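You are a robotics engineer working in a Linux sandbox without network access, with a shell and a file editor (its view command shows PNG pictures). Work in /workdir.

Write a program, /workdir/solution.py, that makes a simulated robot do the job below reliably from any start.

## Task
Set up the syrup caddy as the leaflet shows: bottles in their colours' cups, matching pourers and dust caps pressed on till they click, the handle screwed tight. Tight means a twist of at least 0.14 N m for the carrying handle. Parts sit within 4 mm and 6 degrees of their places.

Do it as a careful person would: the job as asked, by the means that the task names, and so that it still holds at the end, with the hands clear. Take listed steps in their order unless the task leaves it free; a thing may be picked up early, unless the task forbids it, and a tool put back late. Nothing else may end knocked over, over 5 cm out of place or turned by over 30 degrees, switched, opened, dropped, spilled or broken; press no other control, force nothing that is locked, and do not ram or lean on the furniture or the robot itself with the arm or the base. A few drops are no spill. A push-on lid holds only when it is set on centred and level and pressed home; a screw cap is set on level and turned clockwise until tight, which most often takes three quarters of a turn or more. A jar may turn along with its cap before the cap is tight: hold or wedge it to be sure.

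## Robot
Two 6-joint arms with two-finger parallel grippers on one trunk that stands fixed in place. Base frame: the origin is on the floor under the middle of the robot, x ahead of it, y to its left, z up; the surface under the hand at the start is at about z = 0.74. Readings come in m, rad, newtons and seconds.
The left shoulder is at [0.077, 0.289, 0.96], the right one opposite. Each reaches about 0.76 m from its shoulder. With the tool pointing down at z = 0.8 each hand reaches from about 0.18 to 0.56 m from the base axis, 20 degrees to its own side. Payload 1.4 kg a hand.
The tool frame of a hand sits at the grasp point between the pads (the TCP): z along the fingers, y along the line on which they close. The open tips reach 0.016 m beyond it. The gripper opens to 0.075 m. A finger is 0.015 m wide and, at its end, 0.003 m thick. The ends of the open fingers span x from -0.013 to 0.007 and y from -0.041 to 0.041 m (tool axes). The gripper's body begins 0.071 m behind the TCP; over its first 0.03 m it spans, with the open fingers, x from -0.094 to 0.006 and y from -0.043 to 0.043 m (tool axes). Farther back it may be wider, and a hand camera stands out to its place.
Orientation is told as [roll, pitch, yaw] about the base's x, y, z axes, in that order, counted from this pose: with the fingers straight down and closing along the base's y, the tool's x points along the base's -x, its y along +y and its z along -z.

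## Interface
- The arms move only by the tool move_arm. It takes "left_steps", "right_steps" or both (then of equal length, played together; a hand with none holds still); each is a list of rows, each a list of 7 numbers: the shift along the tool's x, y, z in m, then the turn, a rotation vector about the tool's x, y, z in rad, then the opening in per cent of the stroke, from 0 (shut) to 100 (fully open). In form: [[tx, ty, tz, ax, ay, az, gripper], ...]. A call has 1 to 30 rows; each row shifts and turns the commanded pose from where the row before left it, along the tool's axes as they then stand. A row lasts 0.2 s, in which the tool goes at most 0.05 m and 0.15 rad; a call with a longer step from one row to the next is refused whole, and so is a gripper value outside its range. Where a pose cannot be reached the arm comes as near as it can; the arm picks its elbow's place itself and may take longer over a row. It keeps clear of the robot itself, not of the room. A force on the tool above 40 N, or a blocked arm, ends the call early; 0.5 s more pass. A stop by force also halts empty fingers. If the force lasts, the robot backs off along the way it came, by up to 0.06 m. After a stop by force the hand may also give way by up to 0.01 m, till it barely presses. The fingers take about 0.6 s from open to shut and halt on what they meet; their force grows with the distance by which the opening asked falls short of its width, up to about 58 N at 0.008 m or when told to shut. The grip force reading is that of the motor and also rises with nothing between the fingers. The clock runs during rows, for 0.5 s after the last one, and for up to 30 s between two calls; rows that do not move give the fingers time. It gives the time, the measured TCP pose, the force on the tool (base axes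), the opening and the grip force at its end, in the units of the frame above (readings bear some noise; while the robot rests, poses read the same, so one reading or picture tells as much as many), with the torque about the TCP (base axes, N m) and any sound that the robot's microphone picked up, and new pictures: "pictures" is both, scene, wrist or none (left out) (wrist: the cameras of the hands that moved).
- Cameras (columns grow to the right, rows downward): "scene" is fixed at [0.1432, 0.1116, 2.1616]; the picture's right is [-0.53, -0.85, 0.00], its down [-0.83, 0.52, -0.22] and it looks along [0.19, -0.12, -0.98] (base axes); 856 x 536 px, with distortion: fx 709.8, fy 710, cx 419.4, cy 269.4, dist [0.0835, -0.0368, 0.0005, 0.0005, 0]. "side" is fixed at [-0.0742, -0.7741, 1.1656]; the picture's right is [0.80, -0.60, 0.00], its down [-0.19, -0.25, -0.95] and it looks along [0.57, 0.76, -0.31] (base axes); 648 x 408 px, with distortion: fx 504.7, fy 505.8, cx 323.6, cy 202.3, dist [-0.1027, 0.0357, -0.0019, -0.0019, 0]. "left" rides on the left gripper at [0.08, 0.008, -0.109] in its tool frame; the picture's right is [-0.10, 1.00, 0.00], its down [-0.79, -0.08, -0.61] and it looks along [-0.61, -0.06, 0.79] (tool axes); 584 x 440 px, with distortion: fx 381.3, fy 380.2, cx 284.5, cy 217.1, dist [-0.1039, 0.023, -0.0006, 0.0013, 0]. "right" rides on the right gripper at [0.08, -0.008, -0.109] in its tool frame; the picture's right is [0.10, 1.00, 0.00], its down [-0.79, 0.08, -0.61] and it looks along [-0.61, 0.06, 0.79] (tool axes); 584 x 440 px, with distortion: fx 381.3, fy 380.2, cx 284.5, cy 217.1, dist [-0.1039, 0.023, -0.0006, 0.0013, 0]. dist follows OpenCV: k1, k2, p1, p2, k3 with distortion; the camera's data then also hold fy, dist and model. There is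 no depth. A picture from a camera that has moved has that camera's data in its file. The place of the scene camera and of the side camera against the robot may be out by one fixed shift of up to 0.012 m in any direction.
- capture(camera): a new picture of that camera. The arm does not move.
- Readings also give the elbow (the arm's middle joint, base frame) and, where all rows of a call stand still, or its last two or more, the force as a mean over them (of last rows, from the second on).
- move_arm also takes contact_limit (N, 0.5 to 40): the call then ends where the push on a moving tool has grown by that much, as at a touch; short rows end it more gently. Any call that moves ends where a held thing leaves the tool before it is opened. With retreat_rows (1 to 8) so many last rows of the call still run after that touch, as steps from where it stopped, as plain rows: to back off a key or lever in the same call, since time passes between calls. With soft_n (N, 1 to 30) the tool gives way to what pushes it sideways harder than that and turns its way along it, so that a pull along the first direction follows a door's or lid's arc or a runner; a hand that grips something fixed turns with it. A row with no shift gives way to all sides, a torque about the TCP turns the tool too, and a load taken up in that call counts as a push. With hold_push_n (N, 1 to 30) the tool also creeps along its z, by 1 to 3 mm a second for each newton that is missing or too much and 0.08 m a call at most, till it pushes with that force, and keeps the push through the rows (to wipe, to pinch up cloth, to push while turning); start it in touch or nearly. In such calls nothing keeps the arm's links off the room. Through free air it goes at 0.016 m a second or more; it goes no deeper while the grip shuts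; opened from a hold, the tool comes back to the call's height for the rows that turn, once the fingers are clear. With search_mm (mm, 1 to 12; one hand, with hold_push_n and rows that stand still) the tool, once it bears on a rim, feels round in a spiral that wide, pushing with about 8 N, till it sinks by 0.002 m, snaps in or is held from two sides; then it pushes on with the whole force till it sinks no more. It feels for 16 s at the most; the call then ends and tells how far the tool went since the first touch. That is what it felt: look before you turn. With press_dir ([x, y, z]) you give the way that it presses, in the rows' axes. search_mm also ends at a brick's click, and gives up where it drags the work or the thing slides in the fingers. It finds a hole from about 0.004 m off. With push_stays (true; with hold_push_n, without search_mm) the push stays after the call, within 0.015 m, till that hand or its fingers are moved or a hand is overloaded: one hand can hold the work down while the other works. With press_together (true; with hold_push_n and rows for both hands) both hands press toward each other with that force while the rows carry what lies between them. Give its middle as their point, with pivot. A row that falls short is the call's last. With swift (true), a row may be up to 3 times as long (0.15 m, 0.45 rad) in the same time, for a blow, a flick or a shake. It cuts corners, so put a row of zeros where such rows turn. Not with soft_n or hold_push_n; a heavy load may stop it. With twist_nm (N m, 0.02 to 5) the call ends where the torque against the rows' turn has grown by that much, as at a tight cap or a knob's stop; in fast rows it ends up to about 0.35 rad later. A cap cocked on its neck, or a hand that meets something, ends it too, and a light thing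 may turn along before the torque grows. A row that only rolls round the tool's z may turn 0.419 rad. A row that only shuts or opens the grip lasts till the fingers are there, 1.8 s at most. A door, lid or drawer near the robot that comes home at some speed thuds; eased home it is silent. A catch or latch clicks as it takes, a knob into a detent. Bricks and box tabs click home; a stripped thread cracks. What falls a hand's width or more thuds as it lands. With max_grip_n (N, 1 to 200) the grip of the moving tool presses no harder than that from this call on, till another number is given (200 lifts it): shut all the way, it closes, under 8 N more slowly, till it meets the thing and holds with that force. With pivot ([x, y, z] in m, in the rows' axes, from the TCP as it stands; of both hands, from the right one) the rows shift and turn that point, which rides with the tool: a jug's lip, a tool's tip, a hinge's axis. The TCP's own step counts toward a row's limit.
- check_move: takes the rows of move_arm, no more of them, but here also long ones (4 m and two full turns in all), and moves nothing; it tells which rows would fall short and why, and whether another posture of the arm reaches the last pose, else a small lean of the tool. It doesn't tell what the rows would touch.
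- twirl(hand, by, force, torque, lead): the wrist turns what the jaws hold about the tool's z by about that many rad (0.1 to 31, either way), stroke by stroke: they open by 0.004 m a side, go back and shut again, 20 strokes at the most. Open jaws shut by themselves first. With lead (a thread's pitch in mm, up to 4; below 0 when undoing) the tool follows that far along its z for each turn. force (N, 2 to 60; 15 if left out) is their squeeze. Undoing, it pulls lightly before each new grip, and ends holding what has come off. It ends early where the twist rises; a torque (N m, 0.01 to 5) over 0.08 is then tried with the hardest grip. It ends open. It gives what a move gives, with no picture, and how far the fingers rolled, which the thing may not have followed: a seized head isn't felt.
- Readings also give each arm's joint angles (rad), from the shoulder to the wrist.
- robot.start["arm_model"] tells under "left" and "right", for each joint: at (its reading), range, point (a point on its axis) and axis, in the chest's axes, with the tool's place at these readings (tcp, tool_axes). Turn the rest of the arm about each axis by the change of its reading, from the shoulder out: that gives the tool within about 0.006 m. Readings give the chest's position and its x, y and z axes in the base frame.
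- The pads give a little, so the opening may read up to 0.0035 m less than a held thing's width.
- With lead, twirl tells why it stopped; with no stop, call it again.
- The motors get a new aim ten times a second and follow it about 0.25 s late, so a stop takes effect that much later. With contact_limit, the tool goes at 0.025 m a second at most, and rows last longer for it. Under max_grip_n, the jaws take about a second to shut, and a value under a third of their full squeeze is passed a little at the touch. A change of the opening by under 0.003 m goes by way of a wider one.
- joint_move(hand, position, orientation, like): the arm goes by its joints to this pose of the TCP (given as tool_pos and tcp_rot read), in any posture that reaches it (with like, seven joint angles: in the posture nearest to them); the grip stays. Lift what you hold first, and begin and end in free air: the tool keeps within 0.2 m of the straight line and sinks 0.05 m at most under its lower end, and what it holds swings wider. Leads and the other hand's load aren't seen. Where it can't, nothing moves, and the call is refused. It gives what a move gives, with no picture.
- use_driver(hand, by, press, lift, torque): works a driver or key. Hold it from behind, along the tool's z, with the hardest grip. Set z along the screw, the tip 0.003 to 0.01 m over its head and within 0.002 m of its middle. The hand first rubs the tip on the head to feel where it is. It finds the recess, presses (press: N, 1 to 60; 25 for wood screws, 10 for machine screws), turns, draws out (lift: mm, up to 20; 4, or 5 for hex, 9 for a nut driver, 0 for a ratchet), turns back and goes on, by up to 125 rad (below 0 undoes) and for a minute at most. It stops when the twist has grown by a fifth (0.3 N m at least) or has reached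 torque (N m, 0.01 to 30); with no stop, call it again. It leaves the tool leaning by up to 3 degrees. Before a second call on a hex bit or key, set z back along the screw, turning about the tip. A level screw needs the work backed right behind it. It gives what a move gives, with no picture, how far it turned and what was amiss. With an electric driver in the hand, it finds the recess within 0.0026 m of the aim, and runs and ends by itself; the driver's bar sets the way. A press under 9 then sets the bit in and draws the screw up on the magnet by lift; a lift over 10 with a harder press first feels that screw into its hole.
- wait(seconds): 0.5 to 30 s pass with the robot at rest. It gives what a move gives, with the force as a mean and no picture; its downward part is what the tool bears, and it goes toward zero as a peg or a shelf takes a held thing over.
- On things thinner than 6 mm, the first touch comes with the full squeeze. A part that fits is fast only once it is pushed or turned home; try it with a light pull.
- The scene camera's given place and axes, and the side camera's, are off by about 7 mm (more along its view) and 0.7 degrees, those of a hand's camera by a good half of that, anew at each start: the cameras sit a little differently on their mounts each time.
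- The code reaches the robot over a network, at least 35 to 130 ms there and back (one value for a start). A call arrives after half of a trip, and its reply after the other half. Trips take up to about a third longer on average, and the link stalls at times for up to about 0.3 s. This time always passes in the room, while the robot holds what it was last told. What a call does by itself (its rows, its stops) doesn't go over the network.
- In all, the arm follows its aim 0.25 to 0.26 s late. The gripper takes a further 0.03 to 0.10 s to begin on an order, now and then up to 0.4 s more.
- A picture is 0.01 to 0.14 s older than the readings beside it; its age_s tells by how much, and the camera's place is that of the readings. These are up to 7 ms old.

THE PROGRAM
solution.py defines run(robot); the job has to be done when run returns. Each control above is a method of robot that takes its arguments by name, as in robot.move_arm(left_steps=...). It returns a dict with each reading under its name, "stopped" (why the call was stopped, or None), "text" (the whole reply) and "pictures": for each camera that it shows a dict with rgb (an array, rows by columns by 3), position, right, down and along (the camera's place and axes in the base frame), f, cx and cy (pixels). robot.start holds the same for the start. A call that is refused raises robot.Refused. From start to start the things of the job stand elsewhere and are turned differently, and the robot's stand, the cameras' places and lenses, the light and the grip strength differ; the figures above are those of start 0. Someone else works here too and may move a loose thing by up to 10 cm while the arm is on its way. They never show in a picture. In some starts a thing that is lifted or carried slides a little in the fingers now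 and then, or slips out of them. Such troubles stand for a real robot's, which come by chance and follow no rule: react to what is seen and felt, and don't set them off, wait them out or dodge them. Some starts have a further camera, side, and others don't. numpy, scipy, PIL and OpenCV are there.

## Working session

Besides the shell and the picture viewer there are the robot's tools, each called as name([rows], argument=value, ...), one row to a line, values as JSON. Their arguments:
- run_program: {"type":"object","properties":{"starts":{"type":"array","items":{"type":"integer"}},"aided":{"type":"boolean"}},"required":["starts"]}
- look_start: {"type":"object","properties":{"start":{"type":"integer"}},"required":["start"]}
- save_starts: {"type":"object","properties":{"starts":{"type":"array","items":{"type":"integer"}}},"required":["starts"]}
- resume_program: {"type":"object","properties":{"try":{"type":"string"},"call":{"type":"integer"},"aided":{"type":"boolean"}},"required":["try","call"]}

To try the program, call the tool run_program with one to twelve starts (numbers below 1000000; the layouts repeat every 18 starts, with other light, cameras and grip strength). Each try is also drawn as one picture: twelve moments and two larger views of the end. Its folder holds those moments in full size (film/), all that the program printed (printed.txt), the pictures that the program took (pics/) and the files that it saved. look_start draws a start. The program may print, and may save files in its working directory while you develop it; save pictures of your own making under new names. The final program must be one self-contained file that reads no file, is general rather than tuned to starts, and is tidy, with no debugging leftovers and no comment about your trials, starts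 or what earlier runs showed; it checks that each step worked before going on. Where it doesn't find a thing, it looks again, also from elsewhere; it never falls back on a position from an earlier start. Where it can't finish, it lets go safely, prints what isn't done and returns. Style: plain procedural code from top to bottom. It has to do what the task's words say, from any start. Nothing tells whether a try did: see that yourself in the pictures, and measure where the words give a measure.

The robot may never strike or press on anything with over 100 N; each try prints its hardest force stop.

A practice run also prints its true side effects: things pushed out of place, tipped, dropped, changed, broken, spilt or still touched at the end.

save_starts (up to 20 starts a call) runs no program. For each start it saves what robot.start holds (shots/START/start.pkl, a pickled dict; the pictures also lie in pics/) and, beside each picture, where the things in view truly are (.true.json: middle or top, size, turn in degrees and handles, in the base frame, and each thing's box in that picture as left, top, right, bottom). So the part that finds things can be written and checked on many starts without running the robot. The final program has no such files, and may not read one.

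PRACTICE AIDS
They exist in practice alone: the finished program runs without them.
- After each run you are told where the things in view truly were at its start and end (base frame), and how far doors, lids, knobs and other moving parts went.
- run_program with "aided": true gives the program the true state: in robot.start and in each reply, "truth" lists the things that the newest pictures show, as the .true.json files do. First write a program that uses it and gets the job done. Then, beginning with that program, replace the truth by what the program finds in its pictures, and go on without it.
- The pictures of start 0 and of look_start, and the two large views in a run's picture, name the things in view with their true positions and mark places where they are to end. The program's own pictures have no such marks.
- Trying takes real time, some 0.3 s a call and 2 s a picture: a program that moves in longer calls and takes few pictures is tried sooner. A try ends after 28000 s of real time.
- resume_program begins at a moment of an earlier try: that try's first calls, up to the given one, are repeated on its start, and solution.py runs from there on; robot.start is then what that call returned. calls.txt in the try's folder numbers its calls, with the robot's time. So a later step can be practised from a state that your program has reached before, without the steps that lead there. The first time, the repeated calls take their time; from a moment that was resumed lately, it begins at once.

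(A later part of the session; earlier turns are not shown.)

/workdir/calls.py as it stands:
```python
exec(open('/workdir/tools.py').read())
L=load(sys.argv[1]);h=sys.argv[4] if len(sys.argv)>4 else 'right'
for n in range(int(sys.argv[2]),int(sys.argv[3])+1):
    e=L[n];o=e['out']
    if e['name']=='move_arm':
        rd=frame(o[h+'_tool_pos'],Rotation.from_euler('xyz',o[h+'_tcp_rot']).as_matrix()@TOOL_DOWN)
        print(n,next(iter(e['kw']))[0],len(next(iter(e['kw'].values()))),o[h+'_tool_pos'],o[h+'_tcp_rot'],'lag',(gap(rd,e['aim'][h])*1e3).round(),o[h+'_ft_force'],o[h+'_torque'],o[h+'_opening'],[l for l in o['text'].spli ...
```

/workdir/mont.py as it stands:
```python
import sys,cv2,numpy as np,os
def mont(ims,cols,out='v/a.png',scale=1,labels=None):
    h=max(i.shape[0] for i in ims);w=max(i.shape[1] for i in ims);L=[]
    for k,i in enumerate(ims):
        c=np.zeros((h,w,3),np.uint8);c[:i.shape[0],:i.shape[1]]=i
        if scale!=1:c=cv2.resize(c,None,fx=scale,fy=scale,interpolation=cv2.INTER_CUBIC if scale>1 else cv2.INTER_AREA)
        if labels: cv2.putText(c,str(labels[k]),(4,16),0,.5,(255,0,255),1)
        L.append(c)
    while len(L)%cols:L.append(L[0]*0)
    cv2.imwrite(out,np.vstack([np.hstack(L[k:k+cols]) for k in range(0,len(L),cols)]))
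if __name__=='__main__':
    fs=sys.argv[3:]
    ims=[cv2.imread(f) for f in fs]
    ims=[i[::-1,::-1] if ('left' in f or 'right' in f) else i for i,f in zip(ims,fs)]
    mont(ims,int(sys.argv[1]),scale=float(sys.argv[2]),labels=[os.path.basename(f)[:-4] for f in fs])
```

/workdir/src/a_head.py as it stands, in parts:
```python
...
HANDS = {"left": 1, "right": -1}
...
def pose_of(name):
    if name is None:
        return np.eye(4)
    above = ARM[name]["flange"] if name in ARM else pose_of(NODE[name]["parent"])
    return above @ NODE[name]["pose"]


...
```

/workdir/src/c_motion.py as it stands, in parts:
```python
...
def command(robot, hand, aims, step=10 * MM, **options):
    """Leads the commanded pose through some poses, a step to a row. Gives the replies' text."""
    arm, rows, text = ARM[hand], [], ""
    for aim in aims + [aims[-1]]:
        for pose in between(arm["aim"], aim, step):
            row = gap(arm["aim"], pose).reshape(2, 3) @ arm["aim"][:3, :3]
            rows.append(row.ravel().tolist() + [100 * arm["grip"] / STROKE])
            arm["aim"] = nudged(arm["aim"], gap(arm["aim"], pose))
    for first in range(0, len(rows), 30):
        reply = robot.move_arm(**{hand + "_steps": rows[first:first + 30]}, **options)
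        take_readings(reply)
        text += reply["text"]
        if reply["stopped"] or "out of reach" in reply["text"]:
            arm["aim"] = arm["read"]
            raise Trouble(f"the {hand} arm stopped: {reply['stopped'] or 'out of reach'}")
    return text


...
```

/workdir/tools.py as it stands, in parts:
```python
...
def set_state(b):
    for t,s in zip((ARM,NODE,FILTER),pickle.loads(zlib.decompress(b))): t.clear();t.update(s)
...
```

run_program(starts=[46,56], aided=true)

```text
start 46: the program ran to its end; ended at 1452 s after 1177 calls; force stops 0; side effects: none; picture: runs/023_start46/film.png
truly, at the start (base frame, m): syrup caddy base middle [0.607, 0.034, 0.762], turned -123.0 degrees; red syrup bottle middle [0.355, 0.239, 0.801], turned -85.0 degrees; green syrup bottle middle [0.685, 0.231, 0.801], turned -82.0 degrees; yellow syrup bottle middle [0.528, 0.293, 0.801], turned -81.0 degrees; blue syrup bottle middle [0.396, 0.161, 0.801], turned -64.0 degrees; purple syrup bottle middle [0.627, 0.42, 0.801], turned -98.0 degrees; red pourer middle [0.521, -0.278, 0.785], turned -99.0 degrees; red dust cap middle [0.456, -0.373, 0.782], turned -99.0 degrees; green pourer middle [0.505, -0.381, 0.785], turned -99.0 degrees; green dust cap middle [0.48, -0.219, 0.782], turned -99.0 degrees; yellow pourer middle [0.537, -0.175, 0.785], turned -99.0 degrees; yellow dust cap middle [0.464, -0.322, 0.782], turned -99.0 degrees; blue pourer middle [0.529, -0.227, 0.785], turned -99.0 degrees; blue dust cap middle [0.488, -0.168, 0.782], turned -99.0 degrees; purple pourer middle [0.513, -0.329, 0.785], turned -99.0 degrees; purple dust cap middle [0.472, -0.27, 0.782], turned -99.0 degrees
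truly, at the end (base frame, m): syrup caddy base middle [0.417, -0.007, 0.762], turned -132.0 degrees; red syrup bottle middle [0.367, 0.038, 0.823], turned -113.0 degrees; green syrup bottle middle [0.359, -0.041, 0.823], turned -124.0 degrees; yellow syrup bottle middle [0.432, -0.074, 0.823], turned -173.0 degrees; blue syrup bottle middle [0.486, -0.015, 0.823], turned -78.0 degrees; purple syrup bottle middle [0.446, 0.055, 0.823], turned -142.0 degrees; red pourer middle [0.367, 0.038, 0.899], turned 0.0 degrees; red dust cap middle [0.367, 0.038, 0.928], turned -11.0 degrees; green pourer middle [0.359, -0.041, 0.899], turned -47.0 degrees; green dust cap middle [0.359, -0.041, 0.928], turned -68.0 degrees; yellow pourer middle [0.432, -0.074, 0.899], turned -81.0 degrees; yellow dust cap middle [0.432, -0.074, 0.928], turned -64.0 degrees; blue pourer middle [0.486, -0.015, 0.899], turned -64.0 degrees; blue dust cap middle [0.486, -0.015, 0.928], turned -64.0 degrees; purple pourer middle [0.446, 0.055, 0.899], turned -54.0 degrees; purple dust cap middle [0.446, 0.055, 0.928], turned -53.0 degrees
The caddy is set up.

start 56: the program ran to its end; ended at 1427 s after 1133 calls; force stops 0; side effects: none; picture: runs/023_start56/film.png
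truly, at the start (base frame, m): syrup caddy base middle [0.579, 0.066, 0.762], turned -79.0 degrees; red syrup bottle middle [0.481, 0.334, 0.801], turned -70.0 degrees; green syrup bottle middle [0.686, 0.261, 0.801], turned -112.0 degrees; yellow syrup bottle middle [0.407, 0.307, 0.801], turned -109.0 degrees; blue syrup bottle middle [0.595, 0.28, 0.801], turned -116.0 degrees; purple syrup bottle middle [0.649, 0.374, 0.801], turned -118.0 degrees; red pourer middle [0.506, -0.248, 0.785], turned -108.0 degrees; red dust cap middle [0.426, -0.331, 0.782], turned -108.0 degrees; green pourer middle [0.473, -0.347, 0.785], turned -108.0 degrees; green dust cap middle [0.474, -0.183, 0.782], turned -108.0 degrees; yellow pourer middle [0.538, -0.149, 0.785], turned -108.0 degrees; yellow dust cap middle [0.442, -0.282, 0.782], turned -108.0 degrees; blue pourer middle [0.522, -0.199, 0.785], turned -108.0 degrees; blue dust cap middle [0.491, -0.134, 0.782], turned -108.0 degrees; purple pourer middle [0.489, -0.297, 0.785], turned -108.0 degrees; purple dust cap middle [0.458, -0.232, 0.782], turned -108.0 degrees
truly, at the end (base frame, m): syrup caddy base middle [0.397, 0.01, 0.762], turned -77.0 degrees; red syrup bottle middle [0.332, -0.006, 0.823], turned -123.0 degrees; green syrup bottle middle [0.393, -0.057, 0.823], turned -149.0 degrees; yellow syrup bottle middle [0.461, -0.015, 0.823], turned -148.0 degrees; blue syrup bottle middle [0.442, 0.062, 0.823], turned -157.0 degrees; purple syrup bottle middle [0.362, 0.068, 0.823], turned -174.0 degrees; red pourer middle [0.332, -0.006, 0.899], turned -67.0 degrees; red dust cap middle [0.332, -0.006, 0.928], turned -62.0 degrees; green pourer middle [0.393, -0.057, 0.899], turned -64.0 degrees;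 green dust cap middle [0.393, -0.057, 0.928], turned -90.0 degrees; yellow pourer middle [0.461, -0.015, 0.899], turned -92.0 degrees; yellow dust cap middle [0.461, -0.015, 0.928], turned -64.0 degrees; blue pourer middle [0.442, 0.062, 0.899], turned -56.0 degrees; blue dust cap middle [0.442, 0.062, 0.928], turned -97.0 degrees; purple pourer middle [0.362, 0.068, 0.899], turned 7.0 degrees; purple dust cap middle [0.362, 0.068, 0.928], turned -8.0 degrees
The caddy is set up.
```

```bash
cd /workdir && a=$(grep -a "CHECKPOINT screw" runs/023_start46/notes.txt | cut -d' ' -f1); b=$(grep -a "CHECKPOINT in nut" runs/023_start46/notes.txt | cut -d' ' -f1); awk -v a=$a -v b=$b '$1>=a+17 && $1<=b' runs/023_start46/notes.txt | grep -av "TRUTH $\| slide\| way" | sed 's/ lag .*//' | cut -c1-130 | awk '/lower/{n++; if(n%2)next}1'; P=runs/021_start46/pics; python3 mont.py 3 0.8 $P/863_left.png $P/896_right.png $P/898_left.png $P/914_right.png $P/916_left.png $P/958_left.png; sed -n 36,72p runs/021_start56/calls.txt | sed 's/move_arm/m/;s/ s / /' | tr '\n' ';'
```

```text
815    look right 0.2s Han6
815 rod right camera [0.8 0.2] [ 93. 168.] 0.68 0.26
815    in hand [ 2.4  0.1 10.7] -30.0
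818    look right 0.3s bBot5 pBot1 bCap9 pCap9 rCap9 Han7 bPou9 pPou8 rPou9
818 rod right camera [-0.2  0. ] [ 93. 168.] 0.67 0.45
820    look left  0.3s gBot0 pBot7 rBot6 yBot6 Cad7 gCup6 pCup8 rCup9 yCup5
820 rod left camera [0.4 0.4] [15. 51.] 0.52 0.34
820    in hand [ 2.8  0.1 10.2] -30.1
824    look right 0.3s pBot2 rBot5 Cad9 bCap9 gCap9 pCap9 rCap9 Han7 bPou9 pPou8 rPou7
824 rod right camera [0. 0.] [ 93. 168.] 0.68 0.42
826    look left  0.3s gBot0 pBot7 rBot7 yBot5 Cad7 gCup5 pCup8 rCup9 yCup6
826 rod left camera [0. 0.] [15. 60.] 0.48 0.32
826    in hand [ 2.7  0.1 10.2] -30.1
829    look right 0.3s pBot5 rBot4 Cad8 bCap9 gCap9 pCap9 rCap9 Han7 bPou9 pPou8 rPou7
829 rod right camera [-0.2  0.2] [ 93. 168.] 0.71 0.44
831    look left  0.3s gBot0 pBot7 rBot6 yBot6 Cad6 gCup5 pCup8 rCup9 yCup6
831 rod left camera [0. 0.] [15. 75.] 0.64 0.36
831    in hand [ 2.7  0.  10.2] -30.0
838 settled 6 [-1.5 -1.9 -1.  -4.3  4.2  2.3]
840   lower [-1.5 -1.9 11.8] tilt 0.5 push 0.4 F [ 1.   2.1 -0.9]
842   lower [-0.2 -0.1  8.8] tilt 0.0 push -0.7 F [-0.2  0.4 -2. ]
844   lower [-0.4 -0.5  5.2] tilt 0.1 push 0.7 F [ 1.4  1.4 -0.9]
846   lower [-0.7  0.3  4.9] tilt 0.1 push 3.4 F [2.1 0.4 2.3]
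848   lower [-0.4 -0.6  4. ] tilt 0.1 push 8.1 F [0.2 0.7 7.2]
848 RESULT stud [-0.4 -0.6  4. ]
848 CHECKPOINT in nut
36 55.2 m;37 56.3 wait;38 56.4 capture;39 59.2 m;40 60.3 wait;41 60.4 capture;42 63.3 m;43 64.3 wait;44 64.4 capture;45 65.7 m;46 67.5 m;47 74.1 m;48 75.9 m;49 76.9 m;50 78.0 m;51 80.1 m;52 81.6 wait;53 82.9 m;54 86.0 m;55 87.1 wait;56 87.2 capture;57 90.4 m;58 91.5 wait;59 91.6 capture;60 94.5 m;61 95.6 wait;62 95.7 capture;63 98.8 m;64 99.8 wait;65 99.9 capture;66 101.2 m;67 102.2 m;68 103.4 m;69 105.0 m;70 106.5 m;71 107.7 wait;72 107.7 capture;
```

View /workdir/v/a.png

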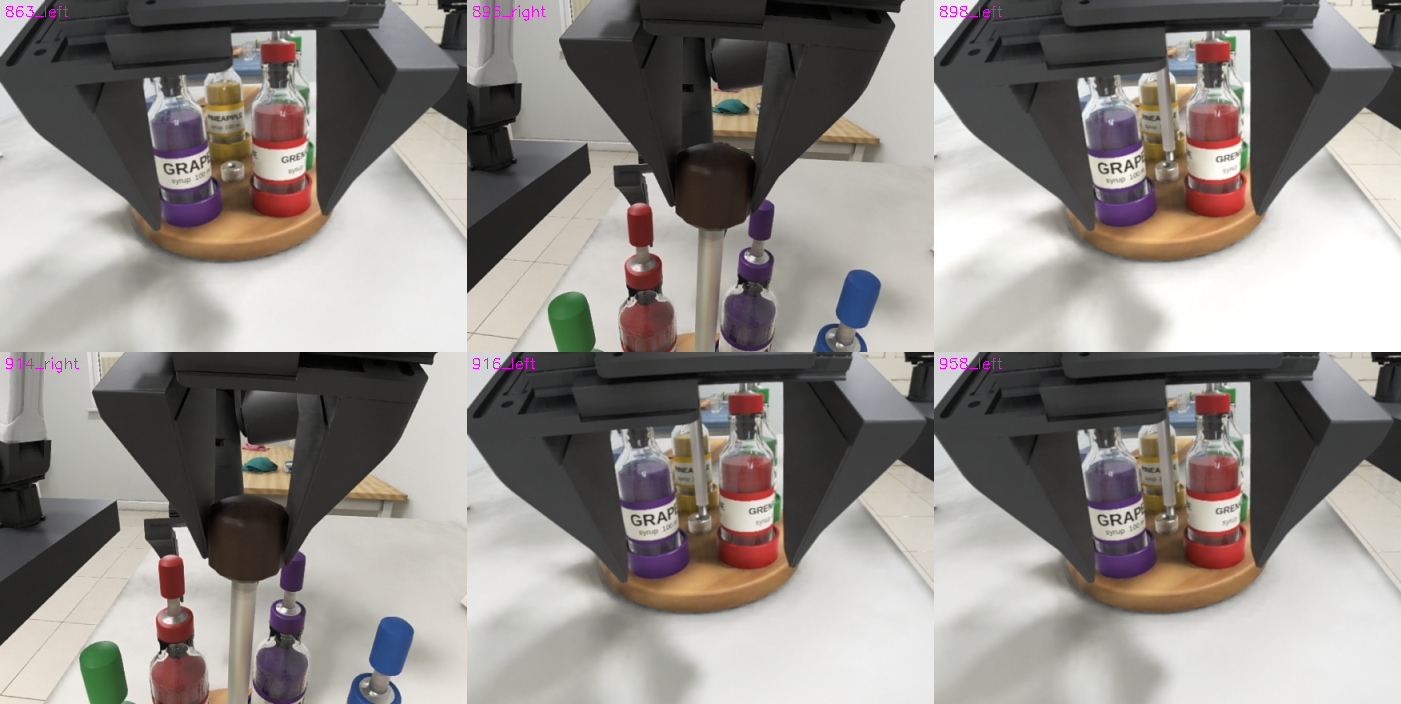

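```bash
cd /workdir && python3 - <<'E'
import glob,os
d='runs/021_start46'
P=sorted([os.path.basename(p)[:-4] for p in glob.glob(d+'/pics/*.png') if '000_' not in p[-14:] or p[-14]=='1'],key=lambda s:int(s.split('_')[0]));P=[p for p in P if not p.startswith('000_')]
C=[l.split()[0] for l in open(d+'/calls.txt') if 'capture' in l];print(len(P),len(C))
print([(p,c) for p,c in zip(P,C) if 860<int(p.split('_')[0])<1200])
E
cat > solution.py <<'E'
import numpy as np
def run(robot):
    r=robot.start
    print(r['right_tool_pos'],r['right_tcp_rot'],r['right_opening'],r['right_ft_force'],r['right_torque'])
    robot.capture(camera='left')
    raise SystemExit
E
```

```text
231 231
[('863_left', '807'), ('867_right', '810'), ('870_right', '813'), ('873_right', '816'), ('882_right', '825'), ('885_right', '828'), ('887_left', '830'), ('891_right', '834'), ('893_left', '836'), ('896_right', '839'), ('898_left', '841'), ('909_right', '851'), ('911_left', '853'), ('914_right', '856'), ('916_left', '858'), ('931_right', '873'), ('933_left', '875'), ('936_right', '878'), ('938_left', '880'), ('951_right', '893'), ('953_left', '895'), ('956_right', '898'), ('958_left', '900'), ('973_right', '914'), ('977_scene', '918'), ('980_left', '921'), ('983_right', '924'), ('985_left', '926'), ('989_right', '930'), ('991_left', '932'), ('994_right', '935'), ('996_left', '937'), ('1006_right', '947'), ('1008_left', '949'), ('1011_right', '952'), ('1013_left', '954'), ('1028_right', '968'), ('1030_left', '970'), ('1033_right', '973'), ('1035_left', '975'), ('1049_right', '989'), ('1051_left', '991'), ('1054_right', '994'), ('1056_left', '996'), ('1072_right', '1012'), ('1077_scene', '1016'), ('1080_left', '1019'), ('1083_right', '1022'), ('1085_left', '1024'), ('1089_right', '1028'), ('1091_left',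 '1030'), ('1094_right', '1033'), ('1096_left', '1035'), ('1109_right', '1048'), ('1111_left', '1050'), ('1114_right', '1053'), ('1116_left', '1055'), ('1128_right', '1066'), ('1130_left', '1068'), ('1133_right', '1071'), ('1135_left', '1073'), ('1143_right', '1081'), ('1145_left', '1083'), ('1148_right', '1086'), ('1150_left', '1088'), ('1190_right', '1127')]
```

resume_program(try="021_start46", call=870)

```text
start 46: the program ran to its end; ended at 1047 s after 1 calls; force stops 0; side effects: syrup handle is still touched; picture: runs/024_start46/film.png
truly, at the start (base frame, m): syrup caddy base middle [0.607, 0.034, 0.762], turned -123.0 degrees; red syrup bottle middle [0.355, 0.239, 0.801], turned -85.0 degrees; green syrup bottle middle [0.685, 0.231, 0.801], turned -82.0 degrees; yellow syrup bottle middle [0.528, 0.293, 0.801], turned -81.0 degrees; blue syrup bottle middle [0.396, 0.161, 0.801], turned -64.0 degrees; purple syrup bottle middle [0.627, 0.42, 0.801], turned -98.0 degrees; red pourer middle [0.521, -0.278, 0.785], turned -99.0 degrees; red dust cap middle [0.456, -0.373, 0.782], turned -99.0 degrees; green pourer middle [0.505, -0.381, 0.785], turned -99.0 degrees; green dust cap middle [0.48, -0.219, 0.782], turned -99.0 degrees; yellow pourer middle [0.537, -0.175, 0.785], turned -99.0 degrees; yellow dust cap middle [0.464, -0.322, 0.782], turned -99.0 degrees; blue pourer middle [0.529, -0.227, 0.785], turned -99.0 degrees; blue dust cap middle [0.488, -0.168, 0.782], turned -99.0 degrees; purple pourer middle [0.513, -0.329, 0.785], turned -99.0 degrees; purple dust cap middle [0.472, -0.27, 0.782], turned -99.0 degrees
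truly, at the end (base frame, m): syrup caddy base middle [0.421, -0.003, 0.762], turned -132.0 degrees; red syrup bottle middle [0.372, 0.044, 0.823], turned -113.0 degrees; green syrup bottle middle [0.363, -0.036, 0.823], turned -124.0 degrees; yellow syrup bottle middle [0.436, -0.069, 0.823], turned -173.0 degrees; blue syrup bottle middle [0.49, -0.011, 0.823], turned -78.0 degrees; purple syrup bottle middle [0.451, 0.059, 0.823], turned -141.0 degrees; red pourer middle [0.372, 0.044, 0.899], turned 0.0 degrees; red dust cap middle [0.372, 0.044, 0.928], turned -10.0 degrees; green pourer middle [0.363, -0.036, 0.899], turned -47.0 degrees; green dust cap middle [0.363, -0.036, 0.928], turned -68.0 degrees; yellow pourer middle [0.436, -0.069, 0.899], turned -80.0 degrees; yellow dust cap middle [0.436, -0.069, 0.928], turned -63.0 degrees; blue pourer middle [0.49, -0.011, 0.899], turned -63.0 degrees; blue dust cap middle [0.49, -0.011, 0.928], turned -64.0 degrees; purple pourer middle [0.451, 0.059, 0.899], turned -53.0 degrees; purple dust cap middle [0.451, 0.059, 0.928], turned -53.0 degrees
[0.4161, -0.0029, 0.9819] [0.054, -0.594, 1.442] 0.0326 [0.9, 1.1, 3.7] [-0.05, 0.08, 0.01]
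```

```bash
cd /workdir && ls runs/024_start46/pics; python3 calls.py 023_start46 827 848 | cut -c1-150 | awk 'NR%2'; python3 - <<'E'
import cv2,glob
from mont import mont
P='runs/021_start46/pics/'
fs=[P+f'{n}_left.png' for n in (863,898,911,916,1150)]+sorted(glob.glob('runs/024_start46/pics/*left.png'))[-1:]
mont([cv2.imread(f)[::-1,::-1][150:260,250:335] for f in fs],6,scale=3,labels=[f.split('/')[-1] for f in fs])
E
```

```text
930_left.json
930_left.png
827 r 4 [0.4129, -0.0102, 0.9856] [0.054, -0.548, 1.445] lag [ -2.   0.   1.  20. -17.   6.] [2.6, 0.9, -0.7] [0.0, 0.01, -0.01] 0.0325 []
833 r 2 [0.4126, -0.0102, 0.9833] [0.044, -0.558, 1.452] lag [ -1.   1.   2.  21. -22.  -2.] [2.1, 1.7, -1.5] [-0.03, 0.01, -0.01] 0.0325 []
835 r 2 [0.4129, -0.0088, 0.9854] [0.035, -0.566, 1.45] lag [ -0.  -0.  -1.  11. -14.  -0.] [0.9, 0.9, -0.4] [0.0, -0.04, -0.01] 0.0325 []
837 r 2 [0.414, -0.0087, 0.9843] [0.035, -0.565, 1.45] lag [ -0.  -1.  -1.   7. -10.   2.] [-1.6, 0.5, -2.6] [-0.01, -0.01, 0.02] 0.0325 []
839 r 2 [0.4134, -0.0097, 0.9817] [0.044, -0.557, 1.45] lag [ -1.  -2.  -0.  10. -15.   1.] [2.5, 1.5, -1.9] [0.01, -0.04, -0.01] 0.0325 []
841 r 2 [0.4134, -0.01, 0.9797] [0.046, -0.553, 1.449] lag [ -1.  -1.  -1.  18. -23.  -2.] [0.9, 1.6, -1.8] [-0.01, 0.0, -0.06] 0.0325 []
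843 r 2 [0.4129, -0.0095, 0.9754] [0.04, -0.56, 1.451] lag [ -0.  -1.   1.  15. -21.  -3.] [1.8, 1.2, -1.3] [0.02, 0.0, 0.0] 0.0325 []
845 r 2 [0.4127, -0.0099, 0.9736] [0.038, -0.56, 1.451] lag [  0.  -1.   1.  15. -20.  -4.] [1.7, 1.2, 0.1] [-0.1, 0.22, 0.03] 0.0325 []
847 r 3 [0.4128, -0.0098, 0.9729] [0.04, -0.56, 1.447] lag [  0.  -3.  -4.  -1. -14.  -3.] [-0.9, -0.9, -0.6] [0.08, 0.02, 0.03] 0.0325 []
```

View /workdir/v/a.png

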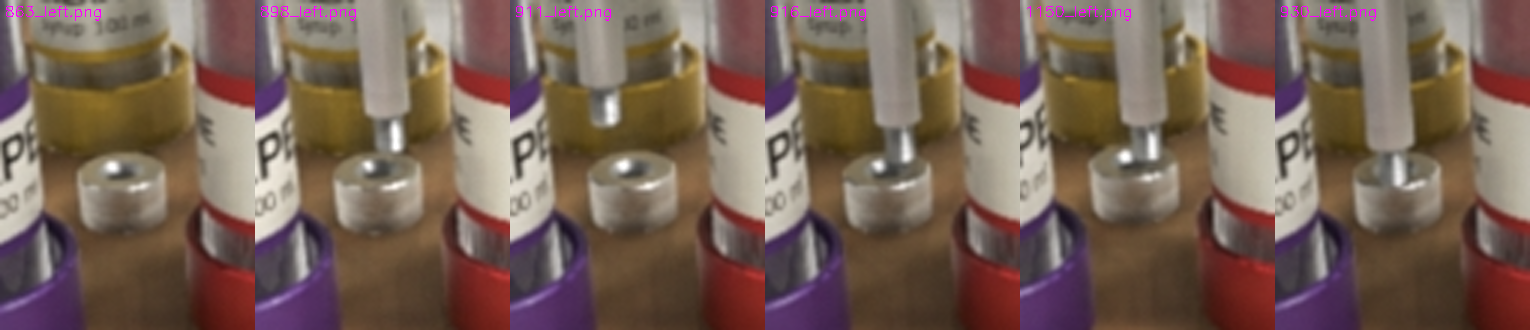

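```bash
cd /workdir && cat > st.py <<'E'
exec(open('/workdir/tools.py').read())
import re
out=[]
for d in sorted(sum([glob.glob(f'runs/{r}_start*') for r in sys.argv[1:]],[])):
    L=open(d+'/notes.txt',errors='ignore').read().split('\n')
    b=[i for i,l in enumerate(L) if 'CHECKPOINT in nut' in l]
    if not b: continue
    a=[i for i,l in enumerate(L) if 'CHECKPOINT screw' in l][0];b=b[0]
    set_state(open(f'{d}/cp_{L[b].split()[0]}.bin','rb').read())
    yw=[round(np.degrees(np.arctan2(-pose_of(h)[0,1],pose_of(h)[1,1]))) for h in HANDS]
    out.append((yw,d[5:],[l.split()[-1] for l in L[a:b] if 'in hand' in l],[l.split('stud ')[1] for l in L[a:b] if 'RESULT stud' in l],L[a].split()[0]))
for o in sorted(out): print(*o[0],o[1],' '.join(o[2]),*o[3],'cp',o[4])
E
python3 st.py 017 018 023
```

```text
-78 87 018_start28 -30.1 -30.8 -31.5 -32.2 -31.9 -32.2 [-1.2  0.9 10.3] [ 0.9 -0.   4. ] cp 752
-78 87 023_start46 -30.0 -30.1 -30.1 -30.0 [-0.4 -0.6  4. ] cp 792
-68 87 017_start28 -30.2 -29.7 -29.9 -30.0 [ 0.1 -0.9  6.5] cp 740
-55 88 017_start35 -35.2 -34.8 -35.6 -35.8 [1.4 0.7 3.7] cp 748
-52 87 018_start44 -35.3 -34.6 -35.0 -35.5 [0.1 0.2 4.8] cp 771
-47 90 017_start31 -30.3 -30.1 -30.4 -30.2 [-1.2 -0.6  6.1] cp 721
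-43 88 018_start32 -29.8 -29.9 -29.9 -29.9 [-1.4 -0.8  5.2] cp 774
-42 88 017_start32 -30.5 -30.7 -30.0 -30.2 [-0.7  0.2  5. ] cp 724
-38 88 017_start39 -30.3 -30.4 -30.4 -30.7 [0.7 0.6 4.5] cp 709
-37 90 018_start41 -30.0 -30.1 -30.2 -29.8 [-1.1  1.3  5. ] cp 771
-33 88 017_start27 -40.5 -40.8 -40.9 -41.2 [1.5 0.9 4. ] cp 736
-33 89 017_start37 -30.0 -30.1 -29.8 -30.1 [-0.4 -0.7  5.3] cp 737
-32 89 018_start36 -35.3 -35.6 -35.7 -35.4 [1.6 1.7 5. ] cp 761
-31 88 017_start36 -34.9 -35.6 -34.9 -34.9 [1.2 0.1 4.8] cp 831
-31 88 018_start40 -30.5 -29.9 -30.5 -30.3 [0.  0.8 6. ] cp 759
-30 88 017_start30 -30.2 -30.1 -30.2 -30.3 [-0.3 -0.2  5.3] cp 751
-26 89 017_start33 -30.2 -30.5 -30.8 -30.4 [-0.3  0.2  4.1] cp 736
-23 89 017_start38 -29.9 -30.6 -30.5 -30.8 [ 0.2 -1.   4.8] cp 710
-23 90 023_start56 -29.8 -30.2 -29.9 -30.0 [-0.6 -0.5  4.9] cp 758
-21 89 018_start42 -40.6 -40.6 -42.0 -40.7 [ 1.4 -0.2  2.3] cp 772
-20 88 017_start34 -30.5 -30.5 -31.3 -30.7 [1.4 0.2 3.4] cp 724
-20 88 018_start43 -30.3 -30.3 -30.5 -30.8 [0.2 0.9 5.9] cp 790
```

```bash
cd /workdir && cp final_v1.py solution.py && wc -l solution.py src/*.py && ls && ls runs 2>/dev/null | tail -20
```

```text
  1799 solution.py
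   323 src/a_head.py
   581 src/b_vision.py
   190 src/c_motion.py
   643 src/d_skills.py
    97 src/e_job.py
    90 src/z_dev.py
  3723 total
__pycache__
build.py
cal1.py
cal2.py
cal3.pkl
cal3.py
cal4.py
cal5.py
cal6.py
cal7.py
cal8.py
calls.py
dev.py
dr.sh
e1.py
ed.py
exp1.py
exp2.py
exp3.py
exp4.py
exp5.py
exp6.py
exp7.py
exp8.py
exp9.py
final_v1.py
jumps.py
kin.py
lag.py
lint.py
mont.py
ov.py
p1.py
p2.py
p3.py
p4.py
pics
rq.sh
rs.sh
runs
shots
solution.py
src
src_v1
src_v2
src_v3
src_v4
src_v5
st.py
start0
t1.py
t10.py
t11.py
t12.py
t13.py
t14.py
t15.py
t16.py
t17.py
t18.py
t19.py
t2.py
t20.py
t21.py
t22.py
t23.py
t3.py
t4.py
t5.py
t6.py
t7.py
t8.py
t9.py
t_survey.py
tab.py
tools.py
v
vis.py
020_start2
020_start4
020_start5
020_start7
021_start45
021_start46
021_start47
021_start48
021_start49
021_start50
021_start51
021_start52
021_start53
021_start54
021_start55
021_start56
022_start55
023_start46
023_start56
024_start46
```

```bash
cd /workdir && cat src/a_head.py
```

```text
"""Sets up the syrup caddy in the leaflet's order: bottles, pourers, dust caps, handle.

Every part of the kit is round, so it is described by its profile. One Kalman filter holds the
poses of all parts together with the errors of the arms and the cameras, and each picture refines
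it by matching the parts' outlines. Lengths are in m and angles in rad unless told otherwise.
"""
import cv2
import numpy as np
from scipy.ndimage import gaussian_filter1d
from scipy.optimize import linear_sum_assignment
from scipy.spatial.transform import Rotation

MM = 0.001
DEG = np.pi / 180
UP = np.array([0.0, 0.0, 1.0])
TOOL_DOWN = np.diag([-1.0, 1.0, -1.0])
HANDS = {"left": 1, "right": -1}
TABLE = 0.74
COLOURS = ["red", "green", "yellow", "blue", "purple"]

# Paints that are told by colour: lowest and highest hue (degrees) and least saturation.
PAINTS = {"red": (-20, 15, 0.4), "green": (75, 165, 0.25), "yellow": (36.5, 68, 0.55),
          "blue": (195, 244, 0.3), "purple": (252, 318, 0.22),
          "red syrup": (-22, 17, 0.24), "green syrup": (70, 170, 0.13), "yellow syrup": (35, 68, 0.3),
          "blue syrup": (195, 244, 0.2), "purple syrup": (252, 325, 0.13),
          "wood": (17, 38, 0.3), "knob": (-10, 34, 0.18)}

# Profiles in mm: radius, height and the paint up to the next point. "own" is the part's colour,
# "plain" shows by its contrast alone, and "glass" only hides what is behind it.
SHAPES = {
    "caddy": [[(106, 0, None), (106, 18, None), (104.7, 20.9, "wood"), (102, 22, "wood"), (0, 22, None)],
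              [(11.7, 22, None), (11.7, 35.6, "plain"), (5.9, 35.6, None), (4, 33.6, None)]],
    "cup": [[(27.1, 0, "own"), (27.2, 21.2, "own"), (26.9, 21.6, "own"), (24.4, 21.6, "own"),
             (23.2, 19.6, "own"), (23.2, 0, None)]],
    "bottle": [[(19, 3.6, "own syrup"), (19.7, 83.1, "own syrup"), (0, 83.1, None)],
               [(22.3, 29.1, "own"), (22.3, 32.8, "plain"), (22.3, 59.1, "own"), (22.3, 65.2, None)],
               [(0, 0, "glass"), (22, 0, "glass"), (22, 88, "glass"), (11.2, 108, "glass"),
                (12, 122, "glass"), (9, 122, None)]],
    "pourer": [[(0, 0, "plain"), (5.7, 0, "plain"), (6.1, 3.5, "plain"), (7.9, 6.5, None), (7.9, 19.8, None),
                (12.5, 19.8, "own"), (12.6, 30.4, "own"), (12.2, 31.2, "own"), (8.9, 31.4, "plain"),
                (4.7, 33, "plain"), (2.85, 69.5, "plain"), (0, 70, None)]],
    "cap": [[(0, 0, "own"), (7.9, 0, "own"), (7.7, 22.4, "own"), (5, 24.7, "own"), (0, 25, None)]],
    "handle": [[(0, 0, None), (3.9, 0, None), (3.9, 11.5, None), (5.9, 11.5, None), (5.9, 181, None),
                (9.9, 181, "knob"), (16.5, 184.2, "knob"), (16.5, 205.5, None), (8, 211, None), (0, 212, None)]],
    "sleeve": [[(9.4, 25, "plain"), (9.4, 79, "plain"), (7.5, 79, None)]],
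    "rack": [],
}
# The room that each part takes up, as cylinders in mm: radius, foot and top.
SOLIDS = {"caddy": [(106, 0, 22), (12, 22, 36)], "cup": [(27.3, 0, 22)],
          "bottle": [(22.3, 0, 95), (18, 95, 105), (12.5, 105, 122)],
          "pourer": [(9, 0, 20), (12.6, 20, 32), (4.7, 32, 70)], "cap": [(8, 0, 25)],
          "handle": [(6, 0, 178), (17, 178, 212)], "sleeve": [(9.4, 25, 79)], "rack": [],
          "hand": [(66, -100, 16), (48, -300, -100)], "camera": [(28, -28, 12)]}
# The weights (N) of the parts that are heavy enough to sag an arm.
WEIGHTS = {"bottle": 2.2, "handle": 2.2}
CUP_CIRCLE = 68 * MM
CADDY_RADIUS = 106 * MM
PITCH = 1.25 * MM
RACK_SIZE = np.array([325, 96, 30]) * MM
RACK_PITCH = 52 * MM
RACK_ROWS = {"pourer": 25 * MM, "cap": -25 * MM}
RACK_HEIGHTS = {"pourer": 10 * MM, "cap": 30 * MM, "handle": 5 * MM, "sleeve": 5 * MM}

# A finger's sections in mm, tool axes: z, least x and thickness. Its back lies at x = 7.
FINGER = [(16, 2, 3), (0, -9, 6.5), (-20, -27, 11.5), (-40, -52, 19), (-62, -92, 26)]
FINGERTIP = np.array([4.5, 1.5, 16.3]) * MM
STROKE = 0.075
JOINT_STIFFNESS = np.array([200, 200, 200, 17, 10, 10])  # N m per rad

# What is known so far: the arms by hand, the filter's nodes by name, and its covariance.
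ARM = {}
NODE = {}
FILTER = {}


class Trouble(Exception):
    """A step did not work."""


# ---------------------------------------------------------------- geometry

def unit(v):
    return v / np.maximum(np.linalg.norm(v, axis=-1, keepdims=True), 1e-12)


def turn(vector):
    return cv2.Rodrigues(np.array(vector, float))[0]


def turn_vector(matrix):
    return Rotation.from_matrix(matrix).as_rotvec()


def squared(axes):
    """The rotation nearest to three rounded axes."""
    return Rotation.from_matrix(np.transpose(axes)).as_matrix()


def heading(angle):
    return np.array([np.cos(angle), np.sin(angle), 0.0])


def frame(place=(0, 0, 0), axes=np.eye(3)):
    pose = np.eye(4)
    pose[:3, :3], pose[:3, 3] = axes, place
    return pose


def inverse(pose):
    return frame(-pose[:3, 3] @ pose[:3, :3], pose[:3, :3].T)


def carry(pose, points):
    return np.asarray(points) @ pose[:3, :3].T + pose[:3, 3]


def raised(pose, height):
    return frame(height * UP) @ pose


def gap(start, end):
    """Shift and turn, in base axes, that lead from one pose to another."""
    return np.r_[end[:3, 3] - start[:3, 3], turn_vector(end[:3, :3] @ start[:3, :3].T)]


def nudged(pose, step):
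    return frame(pose[:3, 3] + step[:3], turn(step[3:]) @ pose[:3, :3])


def adjoint(pose):
    """Maps a small motion in a pose's own axes to one about the base's origin."""
    axes = pose[:3, :3]
    return np.block([[axes, np.cross(pose[:3, 3], axes.T).T], [np.zeros((3, 3)), axes]])


def tool_pose(place, yaw, lean):
    """The tool closing along a level line, its fingers leaning out from straight down."""
    return frame(place, turn(yaw * UP) @ turn([0, -lean, 0]) @ TOOL_DOWN)


def tilt(pose):
    return np.arccos(np.clip(pose[2, 2], -1, 1))


# ---------------------------------------------------------------- the arms' kinematics

def forward(hand, joints):
    """The tool's pose, and how it moves with each joint."""
    arm = ARM[hand]
    axes, origin, points, lines = np.eye(3), np.zeros(3), [], []
    for point, line, angle in zip(arm["points"], arm["lines"], joints - arm["at"]):
        points.append(axes @ point + origin)
        lines.append(axes @ line)
        axes = axes @ turn(line * angle)
        origin = points[-1] - axes @ point
    pose = frame(origin, axes) @ arm["tool"]
    return pose, np.hstack([np.cross(lines, pose[:3, 3] - points), lines]).T


def solve_joints(hand, goal):
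    """The joints' readings at a true pose, or None unless it lies well within the arm's reach."""
    joints, weight = ARM[hand]["joints"], np.array([1, 1, 1, 0.3, 0.3, 0.3])
    low, high = np.minimum(ARM[hand]["limits"][0], joints), np.maximum(ARM[hand]["limits"][1], joints)
    for _ in range(12):
        pose, moves = forward(hand, joints + ARM[hand]["offsets"])
        miss, moves = gap(pose, goal) * weight, moves * weight[:, None]
        if np.linalg.norm(miss) < 0.05 * MM:
            return joints
        step = np.linalg.solve(moves.T @ moves + 1e-5 * np.eye(6), moves.T @ miss)
        joints = np.clip(joints + step / max(1, abs(step).max() / 0.5), low, high)
    return None


# ---------------------------------------------------------------- the filter
# A node is a pose relative to its parent, with six error terms: shift and turn in its own axes.

def add_node(name, parent, pose, spread, kind=None, colour=""):
    if name not in NODE:
        size = len(FILTER["cov"])
        FILTER["cov"] = np.pad(FILTER["cov"], (0, 6))
        NODE[name] = {"slot": slice(size, size + 6), "kind": kind, "colour": colour}
    NODE[name].update(parent=parent, pose=pose)
    slot = NODE[name]["slot"]
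    FILTER["cov"][slot, :] = FILTER["cov"][:, slot] = 0
    loosen(name, spread)


def spread_of(level=0.0, height=0.0, lean=0.0, spin=0.0):
    """Standard deviations of a node from mm and degrees."""
    return np.array([level * MM, level * MM, height * MM, lean * DEG, lean * DEG, spin * DEG])


def loosen(name, spread, about=None):
    """Makes a node less certain, in its own axes or in those of another pose."""
    ways = np.diag(spread) if about is None else adjoint(inverse(pose_of(name)) @ about) * spread
    slot = NODE[name]["slot"]
    FILTER["cov"][slot, slot] += ways @ ways.T


def pose_of(name):
    if name is None:
        return np.eye(4)
    above = ARM[name]["flange"] if name in ARM else pose_of(NODE[name]["parent"])
    return above @ NODE[name]["pose"]


def place_of(name):
    return pose_of(name)[:3, 3]


def lineage(name):
    return [] if name is None else [name] + lineage(NODE[name]["parent"])


def things():
    return [name for name in NODE if NODE[name]["kind"]]


def riders(bearer):
    """The things that move with a hand or with a thing, that one included."""
    return [name for name in things() if bearer in lineage(name)]


def motion_of(name):
    """How a node moves in the base frame with each of the filter's error terms."""
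    moves = np.zeros((6, len(FILTER["cov"])))
    for link in lineage(name):
        moves[:, NODE[link]["slot"]] = adjoint(pose_of(link))
        if link in ARM:
            moves[:, NODE[link + " joints"]["slot"]] = ARM[link]["moves"]
    return moves


def place_flange(hand):
    """Where the hand is by its readings and the joints' estimated offsets."""
    arm = ARM[hand]
    pose, moves = forward(hand, arm["joints"] + arm["offsets"])
    arm["flange"] = pose @ inverse(forward(hand, arm["joints"])[0]) @ arm["read"]
    arm["moves"] = adjoint(frame(pose[:3, 3])) @ moves


def correct(step):
    for node in NODE.values():
        part = step[node["slot"]]
        node["pose"] = node["pose"] @ frame(part[:3], turn(part[3:]))
    for hand, arm in ARM.items():
        arm["offsets"] = arm["offsets"] + step[NODE[hand + " joints"]["slot"]]
        place_flange(hand)


def attach(name, parent):
    """From now on the node rides with another parent."""
    pose, node = pose_of(name), NODE[name]
    change = np.eye(len(FILTER["cov"]))
    change[node["slot"]] = adjoint(inverse(pose)) @ (motion_of(name) - motion_of(parent))
    FILTER["cov"] = change @ FILTER["cov"] @ change.T
    node.update(parent=parent, pose=inverse(pose_of(parent)) @ pose)


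def weigh_in(information, pull, done):
    """One pass of the iterated update. Gives the whole correction and the covariance after it."""
    cov = FILTER["cov"]
    cov = np.linalg.solve(np.eye(len(cov)) + cov @ information, cov)
    total = cov @ (pull + information @ done)
    correct(total - done)
    return total, (cov + cov.T) / 2


def tell(rates, misses, spread):
    """Tells the filter how far some linear functions of its error terms are off."""
    rates = np.array(rates) / spread
    FILTER["cov"] = weigh_in(rates.T @ rates, rates.T @ misses / spread, np.zeros(rates.shape[1]))[1]


def take_readings(reply):
    """Keeps a reply's readings. What the offsets leave unexplained fades as an arm moves."""
    for hand, arm in ARM.items():
        joints = np.array(reply[hand + "_joint angles"])[arm["used"]]
        way = np.linalg.norm(joints - arm["joints"])
        axes = Rotation.from_euler("xyz", reply[hand + "_tcp_rot"]).as_matrix() @ TOOL_DOWN
        arm.update(joints=joints, read=frame(reply[hand + "_tool_pos"], axes),
                   opening=reply[hand + "_opening"], torque=np.array(reply[hand + "_torque"]),
                   force=np.array(reply.get(hand + "_mean force", reply[hand + "_ft_force"])))
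        place_flange(hand)
        if way > 0.004:
            node, kept = NODE[hand], np.exp(-0.01 - way / 1.5)
            node["pose"] = nudged(np.eye(4), kept * gap(np.eye(4), node["pose"]))
            FILTER["cov"][node["slot"], :] *= kept
            FILTER["cov"][:, node["slot"]] *= kept
            loosen(hand, spread_of(1, 1, 0.25, 0.25) * np.sqrt(1 - kept ** 2))


def begin(start):
    """Sets up the arms' models and the filter."""
    for table in (ARM, NODE, FILTER):
        table.clear()
    FILTER["cov"] = np.zeros((0, 0))
    chest = frame(start["chest position"], squared(start["chest axes"]))
    for hand in HANDS:
        model = start["arm_model"][hand]
        low, high = np.array(model["range"]).T
        used = high > low
        low, high = low[used] + 0.08, high[used] - 0.08
        low[2], high[3] = max(low[2], 0.55), high[3] - 0.07
        ARM[hand] = {"used": used, "limits": (low, high), "at": np.array(model["at"])[used],
                     "points": carry(chest, model["point"])[used],
                     "lines": unit(np.array(model["axis"])[used] @ chest[:3, :3].T),
                     "tool": chest @ frame(model["tcp"], squared(model["tool_axes"])),
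                     "joints": np.array(start[hand + "_joint angles"])[used],
                     "offsets": np.zeros(6), "grip": STROKE}
    take_readings(start)
    add_node("scene camera", None, camera_pose(start["pictures"]["scene"]), spread_of(11, 15, 0.7, 0.7))
    for hand, arm in ARM.items():
        arm["aim"] = arm["read"]
        mount = inverse(arm["read"]) @ camera_pose(start["pictures"][hand])
        add_node(hand + " joints", None, np.eye(4), np.full(6, 0.04))
        add_node(hand, None, np.eye(4), spread_of(1, 1, 0.25, 0.25))
        add_node(hand + " camera", hand, mount, spread_of(3, 6, 0.4, 0.4))
        # The joints' offsets turn the tool by degrees but shift it by millimetres only.
        shifts, slot = forward(hand, arm["joints"])[1][:3] / (8 * MM), NODE[hand + " joints"]["slot"]
        FILTER["cov"][slot, slot] = np.linalg.inv(np.eye(6) / 0.04 ** 2 + shifts.T @ shifts)
```

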